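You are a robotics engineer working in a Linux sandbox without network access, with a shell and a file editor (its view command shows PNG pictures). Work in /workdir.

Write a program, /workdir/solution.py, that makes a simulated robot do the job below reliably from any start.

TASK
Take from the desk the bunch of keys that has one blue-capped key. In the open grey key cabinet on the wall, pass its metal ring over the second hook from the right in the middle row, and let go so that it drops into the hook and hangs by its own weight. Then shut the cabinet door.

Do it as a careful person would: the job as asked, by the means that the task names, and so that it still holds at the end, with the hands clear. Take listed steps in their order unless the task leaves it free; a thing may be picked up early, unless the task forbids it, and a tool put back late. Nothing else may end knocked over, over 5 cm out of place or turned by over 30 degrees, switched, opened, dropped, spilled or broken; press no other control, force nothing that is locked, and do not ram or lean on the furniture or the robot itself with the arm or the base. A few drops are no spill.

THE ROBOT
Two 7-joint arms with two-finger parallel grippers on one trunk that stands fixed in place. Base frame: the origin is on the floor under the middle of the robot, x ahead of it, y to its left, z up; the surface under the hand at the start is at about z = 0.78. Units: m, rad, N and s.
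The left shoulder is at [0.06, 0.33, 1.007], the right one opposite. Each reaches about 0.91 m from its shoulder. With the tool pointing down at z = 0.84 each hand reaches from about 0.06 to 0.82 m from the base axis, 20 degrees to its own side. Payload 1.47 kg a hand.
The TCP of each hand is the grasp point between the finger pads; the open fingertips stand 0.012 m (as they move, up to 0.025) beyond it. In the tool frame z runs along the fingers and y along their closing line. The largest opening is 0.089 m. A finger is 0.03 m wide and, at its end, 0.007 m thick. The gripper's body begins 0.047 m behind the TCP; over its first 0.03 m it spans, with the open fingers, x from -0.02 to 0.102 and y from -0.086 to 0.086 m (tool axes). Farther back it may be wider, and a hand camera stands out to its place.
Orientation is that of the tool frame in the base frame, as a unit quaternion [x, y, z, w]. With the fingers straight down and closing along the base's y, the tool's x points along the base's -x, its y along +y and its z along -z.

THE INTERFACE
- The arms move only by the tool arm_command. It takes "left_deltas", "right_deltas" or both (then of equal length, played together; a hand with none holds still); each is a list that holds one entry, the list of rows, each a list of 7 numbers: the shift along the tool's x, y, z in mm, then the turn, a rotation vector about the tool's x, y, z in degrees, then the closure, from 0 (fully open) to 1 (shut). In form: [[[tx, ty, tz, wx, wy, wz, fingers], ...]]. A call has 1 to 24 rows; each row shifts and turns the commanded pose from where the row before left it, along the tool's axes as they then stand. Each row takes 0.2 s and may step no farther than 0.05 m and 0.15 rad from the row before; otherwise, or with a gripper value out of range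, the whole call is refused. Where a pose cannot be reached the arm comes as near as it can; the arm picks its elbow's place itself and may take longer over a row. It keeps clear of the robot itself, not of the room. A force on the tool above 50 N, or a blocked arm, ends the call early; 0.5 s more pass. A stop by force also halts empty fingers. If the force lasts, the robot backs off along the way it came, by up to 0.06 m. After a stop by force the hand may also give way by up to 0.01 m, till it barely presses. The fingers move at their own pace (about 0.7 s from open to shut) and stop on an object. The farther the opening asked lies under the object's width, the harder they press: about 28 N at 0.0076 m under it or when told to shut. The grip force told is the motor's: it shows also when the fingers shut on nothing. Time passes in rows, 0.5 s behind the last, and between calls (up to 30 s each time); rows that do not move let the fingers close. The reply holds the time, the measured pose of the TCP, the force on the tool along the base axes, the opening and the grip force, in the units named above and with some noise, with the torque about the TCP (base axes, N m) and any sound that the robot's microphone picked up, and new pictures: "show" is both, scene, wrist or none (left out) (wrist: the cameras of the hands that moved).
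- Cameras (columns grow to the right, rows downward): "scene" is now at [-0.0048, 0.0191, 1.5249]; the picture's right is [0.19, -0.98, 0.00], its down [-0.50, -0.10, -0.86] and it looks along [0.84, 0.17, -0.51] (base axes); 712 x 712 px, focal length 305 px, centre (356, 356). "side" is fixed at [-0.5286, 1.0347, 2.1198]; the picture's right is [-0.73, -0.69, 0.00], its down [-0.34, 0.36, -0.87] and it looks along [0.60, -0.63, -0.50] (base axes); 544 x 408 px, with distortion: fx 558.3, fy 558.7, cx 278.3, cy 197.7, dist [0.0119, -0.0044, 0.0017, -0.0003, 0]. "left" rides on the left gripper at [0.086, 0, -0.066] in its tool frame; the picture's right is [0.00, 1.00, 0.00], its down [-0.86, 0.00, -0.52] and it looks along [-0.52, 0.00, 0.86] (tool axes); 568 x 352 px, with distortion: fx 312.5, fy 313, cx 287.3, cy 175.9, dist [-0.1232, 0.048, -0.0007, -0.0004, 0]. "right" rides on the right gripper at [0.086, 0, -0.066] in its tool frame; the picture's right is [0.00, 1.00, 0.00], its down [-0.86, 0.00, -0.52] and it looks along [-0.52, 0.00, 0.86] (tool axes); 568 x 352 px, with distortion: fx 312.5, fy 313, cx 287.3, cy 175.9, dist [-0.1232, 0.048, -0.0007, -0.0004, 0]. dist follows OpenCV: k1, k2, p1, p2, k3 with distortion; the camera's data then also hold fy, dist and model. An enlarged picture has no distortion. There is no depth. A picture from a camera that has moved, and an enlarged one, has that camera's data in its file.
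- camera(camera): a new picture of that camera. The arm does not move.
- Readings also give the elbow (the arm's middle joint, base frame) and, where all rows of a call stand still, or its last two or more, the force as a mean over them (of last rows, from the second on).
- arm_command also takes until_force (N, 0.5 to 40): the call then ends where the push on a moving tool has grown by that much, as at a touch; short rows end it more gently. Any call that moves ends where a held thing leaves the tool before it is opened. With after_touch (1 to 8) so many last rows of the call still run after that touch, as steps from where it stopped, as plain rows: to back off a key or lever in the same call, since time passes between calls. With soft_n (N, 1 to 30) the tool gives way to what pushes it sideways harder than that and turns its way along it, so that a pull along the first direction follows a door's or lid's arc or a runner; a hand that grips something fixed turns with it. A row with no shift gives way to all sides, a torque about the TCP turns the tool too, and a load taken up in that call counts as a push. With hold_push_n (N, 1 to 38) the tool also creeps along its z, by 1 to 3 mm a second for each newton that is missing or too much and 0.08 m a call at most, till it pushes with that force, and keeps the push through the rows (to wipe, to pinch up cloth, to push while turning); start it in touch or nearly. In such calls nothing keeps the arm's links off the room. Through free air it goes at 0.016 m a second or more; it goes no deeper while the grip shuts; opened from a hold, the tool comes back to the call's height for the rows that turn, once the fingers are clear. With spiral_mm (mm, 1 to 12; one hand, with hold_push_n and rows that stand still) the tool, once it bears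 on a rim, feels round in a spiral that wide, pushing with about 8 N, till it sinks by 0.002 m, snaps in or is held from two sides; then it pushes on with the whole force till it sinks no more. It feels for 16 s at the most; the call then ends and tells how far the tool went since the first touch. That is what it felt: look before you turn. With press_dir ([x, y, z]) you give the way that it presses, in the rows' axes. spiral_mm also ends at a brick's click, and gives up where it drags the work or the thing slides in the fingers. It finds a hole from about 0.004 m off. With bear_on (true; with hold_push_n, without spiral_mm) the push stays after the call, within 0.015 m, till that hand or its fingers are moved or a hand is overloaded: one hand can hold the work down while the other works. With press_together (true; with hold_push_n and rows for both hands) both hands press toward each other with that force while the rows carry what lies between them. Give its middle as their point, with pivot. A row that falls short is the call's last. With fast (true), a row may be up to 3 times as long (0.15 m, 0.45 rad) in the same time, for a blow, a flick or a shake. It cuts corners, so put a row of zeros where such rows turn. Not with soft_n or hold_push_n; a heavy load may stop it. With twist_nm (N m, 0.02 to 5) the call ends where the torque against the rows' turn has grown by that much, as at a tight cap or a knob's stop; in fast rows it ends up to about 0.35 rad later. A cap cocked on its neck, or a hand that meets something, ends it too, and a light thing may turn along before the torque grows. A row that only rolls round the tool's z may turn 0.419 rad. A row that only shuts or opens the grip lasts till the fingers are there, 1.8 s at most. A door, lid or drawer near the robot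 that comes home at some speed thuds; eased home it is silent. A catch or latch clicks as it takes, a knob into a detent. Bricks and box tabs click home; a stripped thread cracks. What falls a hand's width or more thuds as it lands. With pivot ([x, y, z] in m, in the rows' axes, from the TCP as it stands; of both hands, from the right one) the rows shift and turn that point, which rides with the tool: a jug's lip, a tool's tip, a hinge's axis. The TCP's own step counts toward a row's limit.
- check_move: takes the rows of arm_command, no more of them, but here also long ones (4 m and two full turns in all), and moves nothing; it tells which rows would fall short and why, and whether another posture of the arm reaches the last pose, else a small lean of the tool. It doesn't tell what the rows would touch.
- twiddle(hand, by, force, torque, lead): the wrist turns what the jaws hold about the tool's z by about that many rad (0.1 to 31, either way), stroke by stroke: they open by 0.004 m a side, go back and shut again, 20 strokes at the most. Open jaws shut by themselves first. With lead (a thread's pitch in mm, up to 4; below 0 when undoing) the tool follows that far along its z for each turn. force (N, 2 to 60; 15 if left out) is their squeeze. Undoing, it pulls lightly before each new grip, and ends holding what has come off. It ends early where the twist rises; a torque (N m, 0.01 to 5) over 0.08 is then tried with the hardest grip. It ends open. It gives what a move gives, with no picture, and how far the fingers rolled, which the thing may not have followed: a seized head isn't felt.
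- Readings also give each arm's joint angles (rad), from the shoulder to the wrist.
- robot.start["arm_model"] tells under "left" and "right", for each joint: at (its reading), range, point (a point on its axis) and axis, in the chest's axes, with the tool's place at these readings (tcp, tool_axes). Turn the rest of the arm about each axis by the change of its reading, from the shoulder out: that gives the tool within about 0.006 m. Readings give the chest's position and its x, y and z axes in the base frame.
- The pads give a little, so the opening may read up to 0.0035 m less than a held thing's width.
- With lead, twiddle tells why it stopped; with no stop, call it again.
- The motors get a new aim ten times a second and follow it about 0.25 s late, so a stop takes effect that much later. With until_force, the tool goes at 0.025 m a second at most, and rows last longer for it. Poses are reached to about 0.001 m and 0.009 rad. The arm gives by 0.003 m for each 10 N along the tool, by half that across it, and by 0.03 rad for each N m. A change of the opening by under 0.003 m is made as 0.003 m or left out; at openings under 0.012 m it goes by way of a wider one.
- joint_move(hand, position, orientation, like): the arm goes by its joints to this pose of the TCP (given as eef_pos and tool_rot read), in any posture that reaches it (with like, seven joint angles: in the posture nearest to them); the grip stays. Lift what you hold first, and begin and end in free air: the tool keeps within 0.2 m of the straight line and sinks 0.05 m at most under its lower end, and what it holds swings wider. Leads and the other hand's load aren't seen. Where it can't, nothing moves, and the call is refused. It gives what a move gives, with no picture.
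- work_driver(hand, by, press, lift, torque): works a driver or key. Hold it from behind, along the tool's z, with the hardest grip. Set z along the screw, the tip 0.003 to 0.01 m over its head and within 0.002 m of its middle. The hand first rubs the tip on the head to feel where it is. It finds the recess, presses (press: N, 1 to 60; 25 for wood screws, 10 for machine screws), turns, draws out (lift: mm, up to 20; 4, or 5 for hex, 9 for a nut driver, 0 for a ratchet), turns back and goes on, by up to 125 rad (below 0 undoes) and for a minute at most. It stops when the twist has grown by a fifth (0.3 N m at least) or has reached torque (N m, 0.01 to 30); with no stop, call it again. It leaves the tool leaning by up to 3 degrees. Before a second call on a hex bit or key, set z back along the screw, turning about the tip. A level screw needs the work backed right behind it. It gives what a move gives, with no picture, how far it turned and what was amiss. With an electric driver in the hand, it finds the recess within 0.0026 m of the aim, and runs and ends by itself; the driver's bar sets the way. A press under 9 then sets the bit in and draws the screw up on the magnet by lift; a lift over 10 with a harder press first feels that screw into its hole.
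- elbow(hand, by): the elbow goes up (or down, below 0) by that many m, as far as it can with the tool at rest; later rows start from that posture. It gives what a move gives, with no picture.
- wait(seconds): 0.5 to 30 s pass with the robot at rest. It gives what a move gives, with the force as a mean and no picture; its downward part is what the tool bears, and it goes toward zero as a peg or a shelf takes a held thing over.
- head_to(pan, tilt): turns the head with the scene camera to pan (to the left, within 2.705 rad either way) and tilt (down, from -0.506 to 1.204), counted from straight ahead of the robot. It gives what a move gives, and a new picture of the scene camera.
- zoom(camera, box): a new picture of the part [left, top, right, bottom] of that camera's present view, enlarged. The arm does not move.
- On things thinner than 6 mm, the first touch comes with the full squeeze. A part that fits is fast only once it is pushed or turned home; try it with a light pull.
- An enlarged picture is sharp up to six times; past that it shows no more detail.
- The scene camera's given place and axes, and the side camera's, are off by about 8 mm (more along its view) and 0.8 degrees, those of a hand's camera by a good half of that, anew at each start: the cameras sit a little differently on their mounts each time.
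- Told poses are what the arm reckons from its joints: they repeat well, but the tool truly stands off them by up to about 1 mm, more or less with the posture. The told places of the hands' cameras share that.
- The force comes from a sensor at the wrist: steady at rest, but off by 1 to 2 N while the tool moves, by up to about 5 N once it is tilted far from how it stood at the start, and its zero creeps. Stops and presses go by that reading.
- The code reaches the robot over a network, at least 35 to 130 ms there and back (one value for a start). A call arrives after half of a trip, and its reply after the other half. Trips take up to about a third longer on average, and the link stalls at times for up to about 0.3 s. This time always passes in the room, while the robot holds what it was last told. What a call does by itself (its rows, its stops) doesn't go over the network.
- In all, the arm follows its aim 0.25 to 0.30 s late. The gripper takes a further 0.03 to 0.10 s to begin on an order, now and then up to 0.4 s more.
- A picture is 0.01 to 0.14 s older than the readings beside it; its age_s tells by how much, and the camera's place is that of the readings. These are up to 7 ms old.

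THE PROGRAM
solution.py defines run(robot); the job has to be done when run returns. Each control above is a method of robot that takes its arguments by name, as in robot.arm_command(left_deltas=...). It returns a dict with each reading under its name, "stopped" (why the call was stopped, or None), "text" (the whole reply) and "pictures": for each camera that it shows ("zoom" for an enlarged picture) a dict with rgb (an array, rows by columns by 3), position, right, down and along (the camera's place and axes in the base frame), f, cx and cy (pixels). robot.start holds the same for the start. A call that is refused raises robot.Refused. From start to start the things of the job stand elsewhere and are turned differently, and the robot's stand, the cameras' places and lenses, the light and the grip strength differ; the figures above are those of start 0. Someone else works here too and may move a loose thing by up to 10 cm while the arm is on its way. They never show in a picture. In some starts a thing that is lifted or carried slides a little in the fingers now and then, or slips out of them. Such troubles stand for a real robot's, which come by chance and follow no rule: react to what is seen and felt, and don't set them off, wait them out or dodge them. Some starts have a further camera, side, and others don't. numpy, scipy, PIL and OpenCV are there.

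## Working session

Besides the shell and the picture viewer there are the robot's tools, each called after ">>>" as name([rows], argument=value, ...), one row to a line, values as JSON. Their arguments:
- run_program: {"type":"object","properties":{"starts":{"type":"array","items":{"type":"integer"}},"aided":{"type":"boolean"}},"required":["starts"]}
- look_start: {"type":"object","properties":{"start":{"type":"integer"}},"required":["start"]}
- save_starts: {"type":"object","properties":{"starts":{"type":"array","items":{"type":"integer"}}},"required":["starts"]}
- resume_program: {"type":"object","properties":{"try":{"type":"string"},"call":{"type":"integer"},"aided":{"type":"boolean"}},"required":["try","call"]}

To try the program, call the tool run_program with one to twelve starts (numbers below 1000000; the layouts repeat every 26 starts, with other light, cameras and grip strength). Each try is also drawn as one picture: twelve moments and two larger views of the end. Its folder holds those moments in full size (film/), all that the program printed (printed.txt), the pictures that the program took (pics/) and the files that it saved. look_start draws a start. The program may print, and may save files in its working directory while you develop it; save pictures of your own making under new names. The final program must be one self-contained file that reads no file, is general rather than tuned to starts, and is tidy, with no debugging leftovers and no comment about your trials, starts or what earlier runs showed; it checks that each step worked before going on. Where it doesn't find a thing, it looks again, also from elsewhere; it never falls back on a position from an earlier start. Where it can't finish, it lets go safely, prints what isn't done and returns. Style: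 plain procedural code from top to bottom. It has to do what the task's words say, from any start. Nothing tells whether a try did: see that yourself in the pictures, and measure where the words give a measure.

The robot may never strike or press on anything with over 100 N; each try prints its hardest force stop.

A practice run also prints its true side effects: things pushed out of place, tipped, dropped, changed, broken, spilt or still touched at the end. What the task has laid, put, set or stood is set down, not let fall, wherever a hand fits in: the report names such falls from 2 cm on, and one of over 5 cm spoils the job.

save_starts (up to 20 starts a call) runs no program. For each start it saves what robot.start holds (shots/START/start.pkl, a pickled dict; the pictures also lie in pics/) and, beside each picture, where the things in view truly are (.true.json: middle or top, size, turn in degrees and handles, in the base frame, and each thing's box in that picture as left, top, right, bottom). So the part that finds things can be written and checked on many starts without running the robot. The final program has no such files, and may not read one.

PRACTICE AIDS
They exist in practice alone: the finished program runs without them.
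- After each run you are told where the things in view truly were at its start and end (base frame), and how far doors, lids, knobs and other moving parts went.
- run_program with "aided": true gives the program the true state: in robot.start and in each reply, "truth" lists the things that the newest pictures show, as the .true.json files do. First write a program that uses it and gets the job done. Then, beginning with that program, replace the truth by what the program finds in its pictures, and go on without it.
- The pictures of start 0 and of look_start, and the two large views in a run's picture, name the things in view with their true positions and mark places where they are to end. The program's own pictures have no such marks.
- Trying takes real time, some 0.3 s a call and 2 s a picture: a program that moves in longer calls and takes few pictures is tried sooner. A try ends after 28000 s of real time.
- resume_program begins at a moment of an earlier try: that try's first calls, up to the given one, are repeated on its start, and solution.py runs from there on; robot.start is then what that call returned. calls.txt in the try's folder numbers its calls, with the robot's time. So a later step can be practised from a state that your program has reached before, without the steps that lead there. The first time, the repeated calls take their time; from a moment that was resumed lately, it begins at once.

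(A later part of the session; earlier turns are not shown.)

>>> run_program(starts=[3,4,5,6,7,8,9,10,11,12], aided=true)

```text
start 3: the program ran to its end; ended at 113 s after 56 calls; force stops 0; side effects: none; picture: runs/010_start3/film.png
truly, at the start (base frame, m): bunch of keys middle [0.371, 0.006, 0.783], turned 103.0 degrees; middle fourth key hook top [0.816, -0.003, 1.388], turned -90.0 degrees; key cabinet door middle [0.613, 0.23, 1.38], turned to 105.0 degrees (shut 0.0, open 105.0); alarm test key middle [0.405, 0.352, 0.806], slid to -0.0 (shut 0.0, open 0.002); alarm battery flap middle [0.457, 0.38, 0.805], turned to -0.0 degrees (shut 0.0, open 110.0)
truly, at the end (base frame, m): bunch of keys middle [0.816, -0.003, 1.358], turned -6.0 degrees; middle fourth key hook top [0.816, -0.003, 1.388], turned -90.0 degrees; key cabinet door middle [0.768, 0.049, 1.38], turned to -0.0 degrees (shut 0.0, open 105.0); alarm test key middle [0.405, 0.352, 0.806], slid to -0.0 (shut 0.0, open 0.002); mug middle [0.378, -0.724, 0.896], turned -130.0 degrees; carbon monoxide alarm middle [0.425, 0.38, 0.792], turned -90.0 degrees; pen middle [0.41, 0.55, 0.785], turned -20.0 degrees; new key card middle [0.42, -0.43, 0.781], turned -82.0 degrees; alarm battery flap middle [0.457, 0.38, 0.805], turned to -0.0 degrees (shut 0.0, open 110.0); alkaline battery middle [0.449, 0.378, 0.791], turned -90.0 degrees; key card middle [0.39, -0.29, 0.781], turned -104.0 degrees; erase key middle [0.566, -0.436, 0.804], slid to -0.0 (shut 0.0, open 0.002); kettle lid middle [0.601, -0.735, 1.065], turned to -0.0 degrees (shut 0.0, open 82.0)
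truly, parts that move: key cabinet door turns from 0 (shut) to 105 (open) degrees: 105 at the start, -0 to 105 on the way, -0 at the end; alarm test key slides from 0 (shut) to 2 (open) mm: -0 at the start, -0 to -0 on the way, -0 at the end; alarm battery flap turns from 0 (shut) to 110 (open) degrees: -0 at the start, -0 to -0 on the way, -0 at the end; terminal 0 key slides from 0 (shut) to 2 (open) mm: -0 at the start, -0 to -0 on the way, -0 at the end; terminal C key slides from 0 (shut) to 2 (open) mm: -0 at the start, -0 to -0 on the way, -0 at the end; terminal OK key slides from 0 (shut) to 2 (open) mm: -0 at the start, -0 to -0 on the way, -0 at the end; terminal 8 key slides from 0 (shut) to 2 (open) mm: -0 at the start, -0 to -0 on the way, -0 at the end; terminal 7 key slides from 0 (shut) to 2 (open) mm: -0 at the start, -0 to -0 on the way, -0 at the end
Done: the keys hang on their hook and the cabinet door is shut.
cal {'right': array([-1. ,  2.6, -1.6])} calls 56 time 113.2

start 4: the program ran to its end; ended at 186 s after 105 calls; force stops 0; side effects: none; picture: runs/010_start4/film.png
truly, at the start (base frame, m): bunch of keys middle [0.254, -0.012, 0.783], turned -122.0 degrees; middle fourth key hook top [0.766, -0.003, 1.388], turned -90.0 degrees; key cabinet door middle [0.563, 0.23, 1.38], turned to 105.0 degrees (shut 0.0, open 105.0); right code wheel middle [0.713, 0.44, 1.308], turned to 0.0 degrees (shut 0.0, open 300.0); alarm test key middle [0.355, 0.352, 0.806], slid to -0.0 (shut 0.0, open 0.002); middle code wheel middle [0.713, 0.5, 1.308], turned to 0.0 degrees (shut 0.0, open 300.0); key safe door middle [0.723, 0.499, 1.283], turned to 0.0 degrees (shut 0.0, open 110.0); alarm battery flap middle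 [0.407, 0.38, 0.805], turned to -0.0 degrees (shut 0.0, open 110.0); carbon monoxide alarm middle [0.375, 0.38, 0.792], turned -90.0 degrees; alkaline battery middle [0.399, 0.378, 0.791], turned -90.0 degrees
truly, at the end (base frame, m): bunch of keys middle [0.763, -0.003, 1.358], turned 159.0 degrees; middle fourth key hook top [0.766, -0.003, 1.388], turned -90.0 degrees; key cabinet door middle [0.718, 0.049, 1.38], turned to -0.0 degrees (shut 0.0, open 105.0); alarm test key middle [0.355, 0.352, 0.806], slid to -0.0 (shut 0.0, open 0.002); mug middle [0.328, -0.724, 0.896], turned -130.0 degrees; carbon monoxide alarm middle [0.375, 0.38, 0.792], turned -90.0 degrees; alarm battery flap middle [0.407, 0.38, 0.805], turned to -0.0 degrees (shut 0.0, open 110.0); new key card middle [0.37, -0.43, 0.781], turned -82.0 degrees; pen middle [0.36, 0.55, 0.785], turned -20.0 degrees; alkaline battery middle [0.399, 0.378, 0.791], turned -90.0 degrees; key card middle [0.34, -0.29, 0.781], turned -104.0 degrees; kettle lid middle [0.551, -0.735, 1.065], turned to -0.0 degrees (shut 0.0, open 82.0); erase key middle [0.516, -0.436, 0.804], slid to -0.0 (shut 0.0, open 0.002); write key middle [0.55, -0.436, 0.804], slid to -0.0 (shut 0.0, open 0.002); guest registration card middle [0.37, 0.71, 0.78], turned -86.0 degrees; nights dial middle [0.615, -0.42, 0.857], turned to 0.0 degrees (shut 0.0, open 200.0)
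truly, parts that move: key cabinet door turns from 0 (shut) to 105 (open) degrees: 105 at the start, -0 to 105 on the way, -0 at the end; right code wheel turns from 0 (shut) to 300 (open) degrees: 0 at the start, 0 to 0 on the way, 0 at the end; alarm test key slides from 0 (shut) to 2 (open) mm: -0 at the start, -0 to -0 on the way, -0 at the end; middle code wheel turns from 0 (shut) to 300 (open) degrees: 0 at the start, 0 to 0 on the way, 0 at the end; key safe door turns from 0 (shut) to 110 (open) degrees: 0 at the start, 0 to 0 on the way, 0 at the end; alarm battery flap turns from 0 (shut) to 110 (open) degrees: -0 at the start, -0 to -0 on the way, -0 at the end; terminal 0 key slides from 0 (shut) to 2 (open) mm: -0 at the start, -0 to -0 on the way, -0 at the end; terminal C key slides from 0 (shut) to 2 (open) mm: -0 at the start, -0 to -0 on the way, -0 at the end
Done: the keys hang on their hook and the cabinet door is shut.
cal {'right': array([  7.7,  -5.4, -12.6])} calls 105 time 186.1

start 5: the program ran to its end; ended at 128 s after 64 calls; force stops 0; side effects: none; picture: runs/010_start5/film.png
truly, at the start (base frame, m): bunch of keys middle [0.311, -0.211, 0.783], turned 104.0 degrees; middle fourth key hook top [0.816, 0.047, 1.388], turned -90.0 degrees; key cabinet door middle [0.613, 0.28, 1.38], turned to 105.0 degrees (shut 0.0, open 105.0); alarm test key middle [0.405, 0.402, 0.806], slid to -0.0 (shut 0.0, open 0.002)
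truly, at the end (base frame, m): bunch of keys middle [0.814, 0.047, 1.358], turned 126.0 degrees; middle fourth key hook top [0.816, 0.047, 1.388], turned -90.0 degrees; key cabinet door middle [0.768, 0.099, 1.38], turned to -0.0 degrees (shut 0.0, open 105.0); mug middle [0.378, -0.674, 0.896], turned -130.0 degrees; alarm test key middle [0.405, 0.402, 0.806], slid to -0.0 (shut 0.0, open 0.002); carbon monoxide alarm middle [0.425, 0.43, 0.792], turned -90.0 degrees; alarm battery flap middle [0.457, 0.43, 0.805], turned to -0.0 degrees (shut 0.0, open 110.0); alkaline battery middle [0.449, 0.428, 0.791], turned -90.0 degrees; new key card middle [0.42, -0.38, 0.781], turned -82.0 degrees; pen middle [0.41, 0.6, 0.785], turned -20.0 degrees; kettle lid middle [0.601, -0.685, 1.065], turned to -0.0 degrees (shut 0.0, open 82.0); key card middle [0.39, -0.24, 0.781], turned -104.0 degrees; kettle switch middle [0.503, -0.737, 0.888], turned to 0.0 degrees (shut 0.0, open 14.0); erase key middle [0.566, -0.386, 0.804], slid to -0.0 (shut 0.0, open 0.002)
truly, parts that move: key cabinet door turns from 0 (shut) to 105 (open) degrees: 105 at the start, -0 to 105 on the way, -0 at the end; alarm test key slides from 0 (shut) to 2 (open) mm: -0 at the start, -0 to -0 on the way, -0 at the end; alarm battery flap turns from 0 (shut) to 110 (open) degrees: -0 at the start, -0 to -0 on the way, -0 at the end; terminal OK key slides from 0 (shut) to 2 (open) mm: -0 at the start, -0 to -0 on the way, -0 at the end; terminal 0 key slides from 0 (shut) to 2 (open) mm: -0 at the start, -0 to -0 on the way, -0 at the end; terminal C key slides from 0 (shut) to 2 (open) mm: -0 at the start, -0 to -0 on the way, -0 at the end; terminal 9 key slides from 0 (shut) to 2 (open) mm: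 -0 at the start, -0 to -0 on the way, -0 at the end; terminal 8 key slides from 0 (shut) to 2 (open) mm: -0 at the start, -0 to -0 on the way, -0 at the end
Done: the keys hang on their hook and the cabinet door is shut.
cal {'right': array([-3.3, -0.6,  1.7])} calls 64 time 127.6

start 6: the program ran to its end; ended at 211 s after 116 calls; force stops 0; side effects: none; picture: runs/010_start6/film.png
truly, at the start (base frame, m): bunch of keys middle [0.369, 0.032, 0.783], turned 19.0 degrees; middle fourth key hook top [0.816, 0.047, 1.388], turned -90.0 degrees; key cabinet door middle [0.613, 0.28, 1.38], turned to 105.0 degrees (shut 0.0, open 105.0); alarm test key middle [0.405, 0.402, 0.806], slid to -0.0 (shut 0.0, open 0.002)
truly, at the end (base frame, m): bunch of keys middle [0.423, 0.071, 0.783], turned -88.0 degrees; middle fourth key hook top [0.816, 0.047, 1.388], turned -90.0 degrees; key cabinet door middle [0.613, 0.28, 1.38], turned to 105.0 degrees (shut 0.0, open 105.0); mug middle [0.378, -0.674, 0.896], turned -130.0 degrees; alarm test key middle [0.405, 0.402, 0.806], slid to -0.0 (shut 0.0, open 0.002); carbon monoxide alarm middle [0.425, 0.43, 0.792], turned -90.0 degrees; alarm battery flap middle [0.457, 0.43, 0.805], turned to -0.0 degrees (shut 0.0, open 110.0); alkaline battery middle [0.449, 0.428, 0.791], turned -90.0 degrees; new key card middle [0.42, -0.38, 0.781], turned -82.0 degrees; pen middle [0.41, 0.6, 0.785], turned -20.0 degrees; kettle lid middle [0.601, -0.685, 1.065], turned to -0.0 degrees (shut 0.0, open 82.0); key card middle [0.39, -0.24, 0.781], turned -104.0 degrees; tea bag middle [0.39, -0.77, 0.854], turned -75.0 degrees; kettle switch middle [0.503, -0.737, 0.888], turned to 0.0 degrees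 (shut 0.0, open 14.0); erase key middle [0.566, -0.386, 0.804], slid to -0.0 (shut 0.0, open 0.002)
truly, parts that move: key cabinet door turns from 0 (shut) to 105 (open) degrees: 105 at the start, 105 to 105 on the way, 105 at the end; alarm test key slides from 0 (shut) to 2 (open) mm: -0 at the start, -0 to -0 on the way, -0 at the end; alarm battery flap turns from 0 (shut) to 110 (open) degrees: -0 at the start, -0 to -0 on the way, -0 at the end; terminal OK key slides from 0 (shut) to 2 (open) mm: -0 at the start, -0 to -0 on the way, -0 at the end; terminal 0 key slides from 0 (shut) to 2 (open) mm: -0 at the start, -0 to -0 on the way, -0 at the end; terminal C key slides from 0 (shut) to 2 (open) mm: -0 at the start, -0 to -0 on the way, -0 at the end; terminal 9 key slides from 0 (shut) to 2 (open) mm: -0 at the start, -0 to -0 on the way, -0 at the end; terminal 8 key slides from 0 (shut) to 2 (open) mm: -0 at the start, -0 to -0 on the way, -0 at the end
Not done: the keys do not hang on their hook, and the cabinet door was left open.
cal {'right': array([ 4. , -1.3, -1.5])} calls 116 time 211.3

start 7: the program ran to its end; ended at 137 s after 75 calls; force stops 0; side effects: none; picture: runs/010_start7/film.png
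truly, at the start (base frame, m): bunch of keys middle [0.298, -0.085, 0.783], turned -179.0 degrees; middle fourth key hook top [0.816, -0.103, 1.388], turned -90.0 degrees; key cabinet door middle [0.613, 0.13, 1.38], turned to 105.0 degrees (shut 0.0, open 105.0); alarm test key middle [0.405, 0.252, 0.806], slid to -0.0 (shut 0.0, open 0.002); right code wheel middle [0.763, 0.34, 1.308], turned to 0.0 degrees (shut 0.0, open 300.0); alarm battery flap middle [0.457, 0.28, 0.805], turned to -0.0 degrees (shut 0.0, open 110.0); middle code wheel middle [0.763, 0.4, 1.308], turned to 0.0 degrees (shut 0.0, open 300.0)
truly, at the end (base frame, m): bunch of keys middle [0.815, -0.103, 1.357], turned 149.0 degrees; middle fourth key hook top [0.816, -0.103, 1.388], turned -90.0 degrees; key cabinet door middle [0.768, -0.051, 1.38], turned to -0.0 degrees (shut 0.0, open 105.0); pen middle [0.41, 0.45, 0.785], turned -20.0 degrees; key card middle [0.39, -0.39, 0.781], turned -104.0 degrees; new key card middle [0.42, -0.53, 0.781], turned -82.0 degrees; alarm test key middle [0.405, 0.252, 0.806], slid to -0.0 (shut 0.0, open 0.002); guest registration card middle [0.42, 0.61, 0.78], turned -86.0 degrees; carbon monoxide alarm middle [0.425, 0.28, 0.792], turned -90.0 degrees; alarm battery flap middle [0.457, 0.28, 0.805], turned to -0.0 degrees (shut 0.0, open 110.0); alkaline battery middle [0.449, 0.278, 0.791], turned -90.0 degrees; mug middle [0.378, -0.824, 0.896], turned -130.0 degrees; erase key middle [0.566, -0.536, 0.804], slid to -0.0 (shut 0.0, open 0.002)
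truly, parts that move: key cabinet door turns from 0 (shut) to 105 (open) degrees: 105 at the start, -0 to 105 on the way, -0 at the end; alarm test key slides from 0 (shut) to 2 (open) mm: -0 at the start, -0 to -0 on the way, -0 at the end; right code wheel turns from 0 (shut) to 300 (open) degrees: 0 at the start, 0 to 0 on the way, 0 at the end; alarm battery flap turns from 0 (shut) to 110 (open) degrees: -0 at the start, -0 to -0 on the way, -0 at the end; middle code wheel turns from 0 (shut) to 300 (open) degrees: 0 at the start, 0 to 0 on the way, 0 at the end; terminal C key slides from 0 (shut) to 2 (open) mm: -0 at the start, -0 to -0 on the way, -0 at the end; terminal 0 key slides from 0 (shut) to 2 (open) mm: -0 at the start, -0 to -0 on the way, -0 at the end; terminal 7 key slides from 0 (shut) to 2 (open) mm: -0 at the start, -0 to -0 on the way, -0 at the end
Done: the keys hang on their hook and the cabinet door is shut.
cal {'right': array([-3. , -3.2,  0.1])} calls 75 time 136.4

start 8: the program ran to its end; ended at 300 s after 185 calls; force stops 0; side effects: none; picture: runs/010_start8/film.png
truly, at the start (base frame, m): bunch of keys middle [0.343, 0.015, 0.783], turned 148.0 degrees; middle fourth key hook top [0.766, -0.053, 1.388], turned -90.0 degrees; key cabinet door middle [0.563, 0.18, 1.38], turned to 105.0 degrees (shut 0.0, open 105.0); right code wheel middle [0.713, 0.39, 1.308], turned to 0.0 degrees (shut 0.0, open 300.0); middle code wheel middle [0.713, 0.45, 1.308], turned to 0.0 degrees (shut 0.0, open 300.0); key safe door middle [0.723, 0.449, 1.283], turned to 0.0 degrees (shut 0.0, open 110.0); alarm test key middle [0.355, 0.302, 0.806], slid to -0.0 (shut 0.0, open 0.002); alarm battery flap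 middle [0.407, 0.33, 0.805], turned to -0.0 degrees (shut 0.0, open 110.0); left code wheel middle [0.713, 0.51, 1.308], turned to 0.0 degrees (shut 0.0, open 300.0); carbon monoxide alarm middle [0.375, 0.33, 0.792], turned -90.0 degrees; alkaline battery middle [0.399, 0.328, 0.791], turned -90.0 degrees; key card middle [0.34, -0.34, 0.781], turned -104.0 degrees
truly, at the end (base frame, m): bunch of keys middle [0.764, -0.053, 1.357], turned 154.0 degrees; middle fourth key hook top [0.766, -0.053, 1.388], turned -90.0 degrees; key cabinet door middle [0.718, -0.001, 1.38], turned to -0.0 degrees (shut 0.0, open 105.0); pen middle [0.36, 0.5, 0.785], turned -20.0 degrees; new key card middle [0.37, -0.48, 0.781], turned -82.0 degrees; alarm test key middle [0.355, 0.302, 0.806], slid to -0.0 (shut 0.0, open 0.002); key card middle [0.34, -0.34, 0.781], turned -104.0 degrees; carbon monoxide alarm middle [0.375, 0.33, 0.792], turned -90.0 degrees; alarm battery flap middle [0.407, 0.33, 0.805], turned to -0.0 degrees (shut 0.0, open 110.0); alkaline battery middle [0.399, 0.328, 0.791], turned -90.0 degrees; mug middle [0.328, -0.774, 0.896], turned -130.0 degrees; erase key middle [0.516, -0.486, 0.804], slid to -0.0 (shut 0.0, open 0.002); guest registration card middle [0.37, 0.66, 0.78], turned -86.0 degrees; write key middle [0.55, -0.486, 0.804], slid to -0.0 (shut 0.0, open 0.002); kettle lid middle [0.551, -0.785, 1.065], turned to -0.0 degrees (shut 0.0, open 82.0); nights dial middle [0.615, -0.47, 0.857], turned to 0.0 degrees (shut 0.0, open 200.0)
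truly, parts that move: key cabinet door turns from 0 (shut) to 105 (open) degrees: 105 at the start, -0 to 105 on the way, -0 at the end; right code wheel turns from 0 (shut) to 300 (open) degrees: 0 at the start, 0 to 0 on the way, 0 at the end; middle code wheel turns from 0 (shut) to 300 (open) degrees: 0 at the start, 0 to 0 on the way, 0 at the end; key safe door turns from 0 (shut) to 110 (open) degrees: 0 at the start, 0 to 0 on the way, 0 at the end; alarm test key slides from 0 (shut) to 2 (open) mm: -0 at the start, -0 to -0 on the way, -0 at the end; alarm battery flap turns from 0 (shut) to 110 (open) degrees: -0 at the start, -0 to -0 on the way, -0 at the end; left code wheel turns from 0 (shut) to 300 (open) degrees: 0 at the start, 0 to 0 on the way, 0 at the end; terminal C key slides from 0 (shut) to 2 (open) mm: -0 at the start, -0 to -0 on the way, -0 at the end
Done: the keys hang on their hook and the cabinet door is shut.
cal {'right': array([ 1.5, -1.4, -1.9])} calls 185 time 299.6

start 9: the program ran to its end; ended at 138 s after 75 calls; force stops 0; side effects: none; picture: runs/010_start9/film.png
truly, at the start (base frame, m): bunch of keys middle [0.373, -0.129, 0.783], turned 107.0 degrees; middle fourth key hook top [0.766, -0.053, 1.388], turned -90.0 degrees; key cabinet door middle [0.563, 0.18, 1.38], turned to 105.0 degrees (shut 0.0, open 105.0); right code wheel middle [0.713, 0.39, 1.308], turned to 0.0 degrees (shut 0.0, open 300.0); middle code wheel middle [0.713, 0.45, 1.308], turned to 0.0 degrees (shut 0.0, open 300.0); key safe door middle [0.723, 0.449, 1.283], turned to 0.0 degrees (shut 0.0, open 110.0); alarm test key middle [0.355, 0.302, 0.806], slid to -0.0 (shut 0.0, open 0.002); alarm battery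 flap middle [0.407, 0.33, 0.805], turned to -0.0 degrees (shut 0.0, open 110.0); left code wheel middle [0.713, 0.51, 1.308], turned to 0.0 degrees (shut 0.0, open 300.0); carbon monoxide alarm middle [0.375, 0.33, 0.792], turned -90.0 degrees; alkaline battery middle [0.399, 0.328, 0.791], turned -90.0 degrees; key card middle [0.34, -0.34, 0.781], turned -104.0 degrees
truly, at the end (base frame, m): bunch of keys middle [0.767, -0.053, 1.357], turned 155.0 degrees; middle fourth key hook top [0.766, -0.053, 1.388], turned -90.0 degrees; key cabinet door middle [0.718, -0.001, 1.38], turned to -0.0 degrees (shut 0.0, open 105.0); pen middle [0.36, 0.5, 0.785], turned -20.0 degrees; new key card middle [0.37, -0.48, 0.781], turned -82.0 degrees; alarm test key middle [0.355, 0.302, 0.806], slid to -0.0 (shut 0.0, open 0.002); carbon monoxide alarm middle [0.375, 0.33, 0.792], turned -90.0 degrees; key card middle [0.34, -0.34, 0.781], turned -104.0 degrees; alarm battery flap middle [0.407, 0.33, 0.805], turned to -0.0 degrees (shut 0.0, open 110.0); alkaline battery middle [0.399, 0.328, 0.791], turned -90.0 degrees; mug middle [0.328, -0.774, 0.896], turned -130.0 degrees; erase key middle [0.516, -0.486, 0.804], slid to -0.0 (shut 0.0, open 0.002); guest registration card middle [0.37, 0.66, 0.78], turned -86.0 degrees; write key middle [0.55, -0.486, 0.804], slid to -0.0 (shut 0.0, open 0.002); kettle lid middle [0.551, -0.785, 1.065], turned to -0.0 degrees (shut 0.0, open 82.0); nights dial middle [0.615, -0.47, 0.857], turned to 0.0 degrees (shut 0.0, open 200.0)
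truly, parts that move: key cabinet door turns from 0 (shut) to 105 (open) degrees: 105 at the start, -0 to 105 on the way, -0 at the end; right code wheel turns from 0 (shut) to 300 (open) degrees: 0 at the start, 0 to 0 on the way, 0 at the end; middle code wheel turns from 0 (shut) to 300 (open) degrees: 0 at the start, 0 to 0 on the way, 0 at the end; key safe door turns from 0 (shut) to 110 (open) degrees: 0 at the start, 0 to 0 on the way, 0 at the end; alarm test key slides from 0 (shut) to 2 (open) mm: -0 at the start, -0 to -0 on the way, -0 at the end; alarm battery flap turns from 0 (shut) to 110 (open) degrees: -0 at the start, -0 to -0 on the way, -0 at the end; left code wheel turns from 0 (shut) to 300 (open) degrees: 0 at the start, 0 to 0 on the way, 0 at the end; terminal C key slides from 0 (shut) to 2 (open) mm: -0 at the start, -0 to -0 on the way, -0 at the end
Done: the keys hang on their hook and the cabinet door is shut.
cal {'right': array([-2.1, -3.5,  4.6])} calls 75 time 137.4

start 10: the program ran to its end; ended at 116 s after 64 calls; force stops 0; side effects: none; picture: runs/010_start10/film.png
truly, at the start (base frame, m): bunch of keys middle [0.369, -0.194, 0.783], turned 160.0 degrees; middle fourth key hook top [0.766, -0.153, 1.388], turned -90.0 degrees; key cabinet door middle [0.563, 0.08, 1.38], turned to 105.0 degrees (shut 0.0, open 105.0); middle code wheel middle [0.713, 0.35, 1.308], turned to 0.0 degrees (shut 0.0, open 300.0); right code wheel middle [0.713, 0.29, 1.308], turned to 0.0 degrees (shut 0.0, open 300.0); key safe door middle [0.723, 0.349, 1.283], turned to 0.0 degrees (shut 0.0, open 110.0); left code wheel middle [0.713, 0.41, 1.308], turned to 0.0 degrees (shut 0.0, open 300.0); terminal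 OK key middle [0.449, -0.279, 0.816], slid to -0.0 (shut 0.0, open 0.002); terminal 0 key middle [0.449, -0.25, 0.816], slid to -0.0 (shut 0.0, open 0.002); terminal 9 key middle [0.474, -0.279, 0.816], slid to -0.0 (shut 0.0, open 0.002); alarm battery flap middle [0.407, 0.23, 0.805], turned to -0.0 degrees (shut 0.0, open 110.0); alarm test key middle [0.355, 0.202, 0.806], slid to -0.0 (shut 0.0, open 0.002); terminal C key middle [0.449, -0.221, 0.816], slid to -0.0 (shut 0.0, open 0.002); terminal 8 key middle [0.474, -0.25, 0.816], slid to -0.0 (shut 0.0, open 0.002)
truly, at the end (base frame, m): bunch of keys middle [0.763, -0.153, 1.358], turned 162.0 degrees; middle fourth key hook top [0.766, -0.153, 1.388], turned -90.0 degrees; key cabinet door middle [0.718, -0.101, 1.38], turned to -0.0 degrees (shut 0.0, open 105.0); key card middle [0.34, -0.44, 0.781], turned -104.0 degrees; pen middle [0.36, 0.4, 0.785], turned -20.0 degrees; guest registration card middle [0.37, 0.56, 0.78], turned -86.0 degrees; new key card middle [0.37, -0.58, 0.781], turned -82.0 degrees; terminal OK key middle [0.449, -0.279, 0.816], slid to -0.0 (shut 0.0, open 0.002); terminal 9 key middle [0.474, -0.279, 0.816], slid to -0.0 (shut 0.0, open 0.002); terminal 0 key middle [0.449, -0.25, 0.816], slid to -0.0 (shut 0.0, open 0.002); carbon monoxide alarm middle [0.375, 0.23, 0.792], turned -90.0 degrees; alarm battery flap middle [0.407, 0.23, 0.805], turned to -0.0 degrees (shut 0.0, open 110.0); alarm test key middle [0.355, 0.202, 0.806], slid to -0.0 (shut 0.0, open 0.002); erase key middle [0.516, -0.586, 0.804], slid to -0.0 (shut 0.0, open 0.002); terminal 6 key middle [0.499, -0.279, 0.816], slid to -0.0 (shut 0.0, open 0.002); terminal 8 key middle [0.474, -0.25, 0.816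], slid to -0.0 (shut 0.0, open 0.002)
truly, parts that move: key cabinet door turns from 0 (shut) to 105 (open) degrees: 105 at the start, -0 to 105 on the way, -0 at the end; middle code wheel turns from 0 (shut) to 300 (open) degrees: 0 at the start, 0 to 0 on the way, 0 at the end; right code wheel turns from 0 (shut) to 300 (open) degrees: 0 at the start, 0 to 0 on the way, 0 at the end; key safe door turns from 0 (shut) to 110 (open) degrees: 0 at the start, 0 to 0 on the way, 0 at the end; left code wheel turns from 0 (shut) to 300 (open) degrees: 0 at the start, 0 to 0 on the way, 0 at the end; terminal OK key slides from 0 (shut) to 2 (open) mm: -0 at the start, -0 to -0 on the way, -0 at the end; terminal 0 key slides from 0 (shut) to 2 (open) mm: -0 at the start, -0 to -0 on the way, -0 at the end; terminal 9 key slides from 0 (shut) to 2 (open) mm: -0 at the start, -0 to -0 on the way, -0 at the end
Done: the keys hang on their hook and the cabinet door is shut.
cal {'right': array([-3.4,  0.6,  0.4])} calls 64 time 116.0

start 11: the program ran to its end; ended at 118 s after 62 calls; force stops 0; side effects: none; picture: runs/010_start11/film.png
truly, at the start (base frame, m): bunch of keys middle [0.387, -0.125, 0.783], turned 72.0 degrees; middle fourth key hook top [0.766, -0.153, 1.388], turned -90.0 degrees; key cabinet door middle [0.563, 0.08, 1.38], turned to 105.0 degrees (shut 0.0, open 105.0); middle code wheel middle [0.713, 0.35, 1.308], turned to 0.0 degrees (shut 0.0, open 300.0); right code wheel middle [0.713, 0.29, 1.308], turned to 0.0 degrees (shut 0.0, open 300.0); key safe door middle [0.723, 0.349, 1.283], turned to 0.0 degrees (shut 0.0, open 110.0); left code wheel middle [0.713, 0.41, 1.308], turned to 0.0 degrees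 (shut 0.0, open 300.0); terminal OK key middle [0.449, -0.279, 0.816], slid to -0.0 (shut 0.0, open 0.002); terminal 0 key middle [0.449, -0.25, 0.816], slid to -0.0 (shut 0.0, open 0.002); terminal 9 key middle [0.474, -0.279, 0.816], slid to -0.0 (shut 0.0, open 0.002); alarm battery flap middle [0.407, 0.23, 0.805], turned to -0.0 degrees (shut 0.0, open 110.0); alarm test key middle [0.355, 0.202, 0.806], slid to -0.0 (shut 0.0, open 0.002); terminal C key middle [0.449, -0.221, 0.816], slid to -0.0 (shut 0.0, open 0.002); terminal 8 key middle [0.474, -0.25, 0.816], slid to -0.0 (shut 0.0, open 0.002)
truly, at the end (base frame, m): bunch of keys middle [0.764, -0.153, 1.358], turned 135.0 degrees; middle fourth key hook top [0.766, -0.153, 1.388], turned -90.0 degrees; key cabinet door middle [0.718, -0.101, 1.38], turned to -0.0 degrees (shut 0.0, open 105.0); key card middle [0.34, -0.44, 0.781], turned -104.0 degrees; pen middle [0.36, 0.4, 0.785], turned -20.0 degrees; guest registration card middle [0.37, 0.56, 0.78], turned -86.0 degrees; new key card middle [0.37, -0.58, 0.781], turned -82.0 degrees; terminal OK key middle [0.449, -0.279, 0.816], slid to -0.0 (shut 0.0, open 0.002); terminal 9 key middle [0.474, -0.279, 0.816], slid to -0.0 (shut 0.0, open 0.002); terminal 0 key middle [0.449, -0.25, 0.816], slid to -0.0 (shut 0.0, open 0.002); carbon monoxide alarm middle [0.375, 0.23, 0.792], turned -90.0 degrees; alarm battery flap middle [0.407, 0.23, 0.805], turned to -0.0 degrees (shut 0.0, open 110.0); alarm test key middle [0.355, 0.202, 0.806], slid to -0.0 (shut 0.0, open 0.002); terminal 8 key middle [0.474, -0.25, 0.816], slid to -0.0 (shut 0.0, open 0.002); terminal 6 key middle [0.499, -0.279, 0.816], slid to -0.0 (shut 0.0, open 0.002); alkaline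 battery middle [0.399, 0.228, 0.791], turned -90.0 degrees
truly, parts that move: key cabinet door turns from 0 (shut) to 105 (open) degrees: 105 at the start, -0 to 105 on the way, -0 at the end; middle code wheel turns from 0 (shut) to 300 (open) degrees: 0 at the start, 0 to 0 on the way, 0 at the end; right code wheel turns from 0 (shut) to 300 (open) degrees: 0 at the start, 0 to 0 on the way, 0 at the end; key safe door turns from 0 (shut) to 110 (open) degrees: 0 at the start, 0 to 0 on the way, 0 at the end; left code wheel turns from 0 (shut) to 300 (open) degrees: 0 at the start, 0 to 0 on the way, 0 at the end; terminal OK key slides from 0 (shut) to 2 (open) mm: -0 at the start, -0 to -0 on the way, -0 at the end; terminal 0 key slides from 0 (shut) to 2 (open) mm: -0 at the start, -0 to -0 on the way, -0 at the end; terminal 9 key slides from 0 (shut) to 2 (open) mm: -0 at the start, -0 to -0 on the way, -0 at the end
Done: the keys hang on their hook and the cabinet door is shut.
cal {'right': array([-10.8,   2.2,  13.5])} calls 62 time 117.8

start 12: the program ran to its end; ended at 145 s after 75 calls; force stops 0; side effects: none; picture: runs/010_start12/film.png
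truly, at the start (base frame, m): bunch of keys middle [0.286, 0.033, 0.783], turned -60.0 degrees; middle fourth key hook top [0.766, -0.053, 1.388], turned -90.0 degrees; key cabinet door middle [0.563, 0.18, 1.38], turned to 105.0 degrees (shut 0.0, open 105.0); right code wheel middle [0.713, 0.39, 1.308], turned to 0.0 degrees (shut 0.0, open 300.0); middle code wheel middle [0.713, 0.45, 1.308], turned to 0.0 degrees (shut 0.0, open 300.0); key safe door middle [0.723, 0.449, 1.283], turned to 0.0 degrees (shut 0.0, open 110.0); alarm test key middle [0.355, 0.302, 0.806], slid to -0.0 (shut 0.0, open 0.002); alarm battery flap middle [0.407, 0.33, 0.805], turned to -0.0 degrees (shut 0.0, open 110.0); left code wheel middle [0.713, 0.51, 1.308], turned to 0.0 degrees (shut 0.0, open 300.0); carbon monoxide alarm middle [0.375, 0.33, 0.792], turned -90.0 degrees; alkaline battery middle [0.399, 0.328, 0.791], turned -90.0 degrees; key card middle [0.34, -0.34, 0.781], turned -104.0 degrees
truly, at the end (base frame, m): bunch of keys middle [0.763, -0.053, 1.358], turned 135.0 degrees; middle fourth key hook top [0.766, -0.053, 1.388], turned -90.0 degrees; key cabinet door middle [0.718, -0.001, 1.38], turned to -0.0 degrees (shut 0.0, open 105.0); pen middle [0.36, 0.5, 0.785], turned -20.0 degrees; new key card middle [0.37, -0.48, 0.781], turned -82.0 degrees; alarm test key middle [0.355, 0.302, 0.806], slid to -0.0 (shut 0.0, open 0.002); key card middle [0.34, -0.34, 0.781], turned -104.0 degrees; carbon monoxide alarm middle [0.375, 0.33, 0.792], turned -90.0 degrees; alarm battery flap middle [0.407, 0.33, 0.805], turned to -0.0 degrees (shut 0.0, open 110.0); alkaline battery middle [0.399, 0.328, 0.791], turned -90.0 degrees; mug middle [0.328, -0.774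, 0.896], turned -130.0 degrees; erase key middle [0.516, -0.486, 0.804], slid to -0.0 (shut 0.0, open 0.002); guest registration card middle [0.37, 0.66, 0.78], turned -86.0 degrees; write key middle [0.55, -0.486, 0.804], slid to -0.0 (shut 0.0, open 0.002); kettle lid middle [0.551, -0.785, 1.065], turned to -0.0 degrees (shut 0.0, open 82.0); nights dial middle [0.615, -0.47, 0.857], turned to 0.0 degrees (shut 0.0, open 200.0)
truly, parts that move: key cabinet door turns from 0 (shut) to 105 (open) degrees: 105 at the start, -0 to 105 on the way, -0 at the end; right code wheel turns from 0 (shut) to 300 (open) degrees: 0 at the start, 0 to 0 on the way, 0 at the end; middle code wheel turns from 0 (shut) to 300 (open) degrees: 0 at the start, 0 to 0 on the way, 0 at the end; key safe door turns from 0 (shut) to 110 (open) degrees: 0 at the start, 0 to 0 on the way, 0 at the end; alarm test key slides from 0 (shut) to 2 (open) mm: -0 at the start, -0 to -0 on the way, -0 at the end; alarm battery flap turns from 0 (shut) to 110 (open) degrees: -0 at the start, -0 to -0 on the way, -0 at the end; left code wheel turns from 0 (shut) to 300 (open) degrees: 0 at the start, 0 to 0 on the way, 0 at the end; terminal C key slides from 0 (shut) to 2 (open) mm: -0 at the start, -0 to -0 on the way, -0 at the end
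Done: the keys hang on their hook and the cabinet door is shut.
cal {'right': array([-4. , -2. ,  1.3])} calls 75 time 145.2
```

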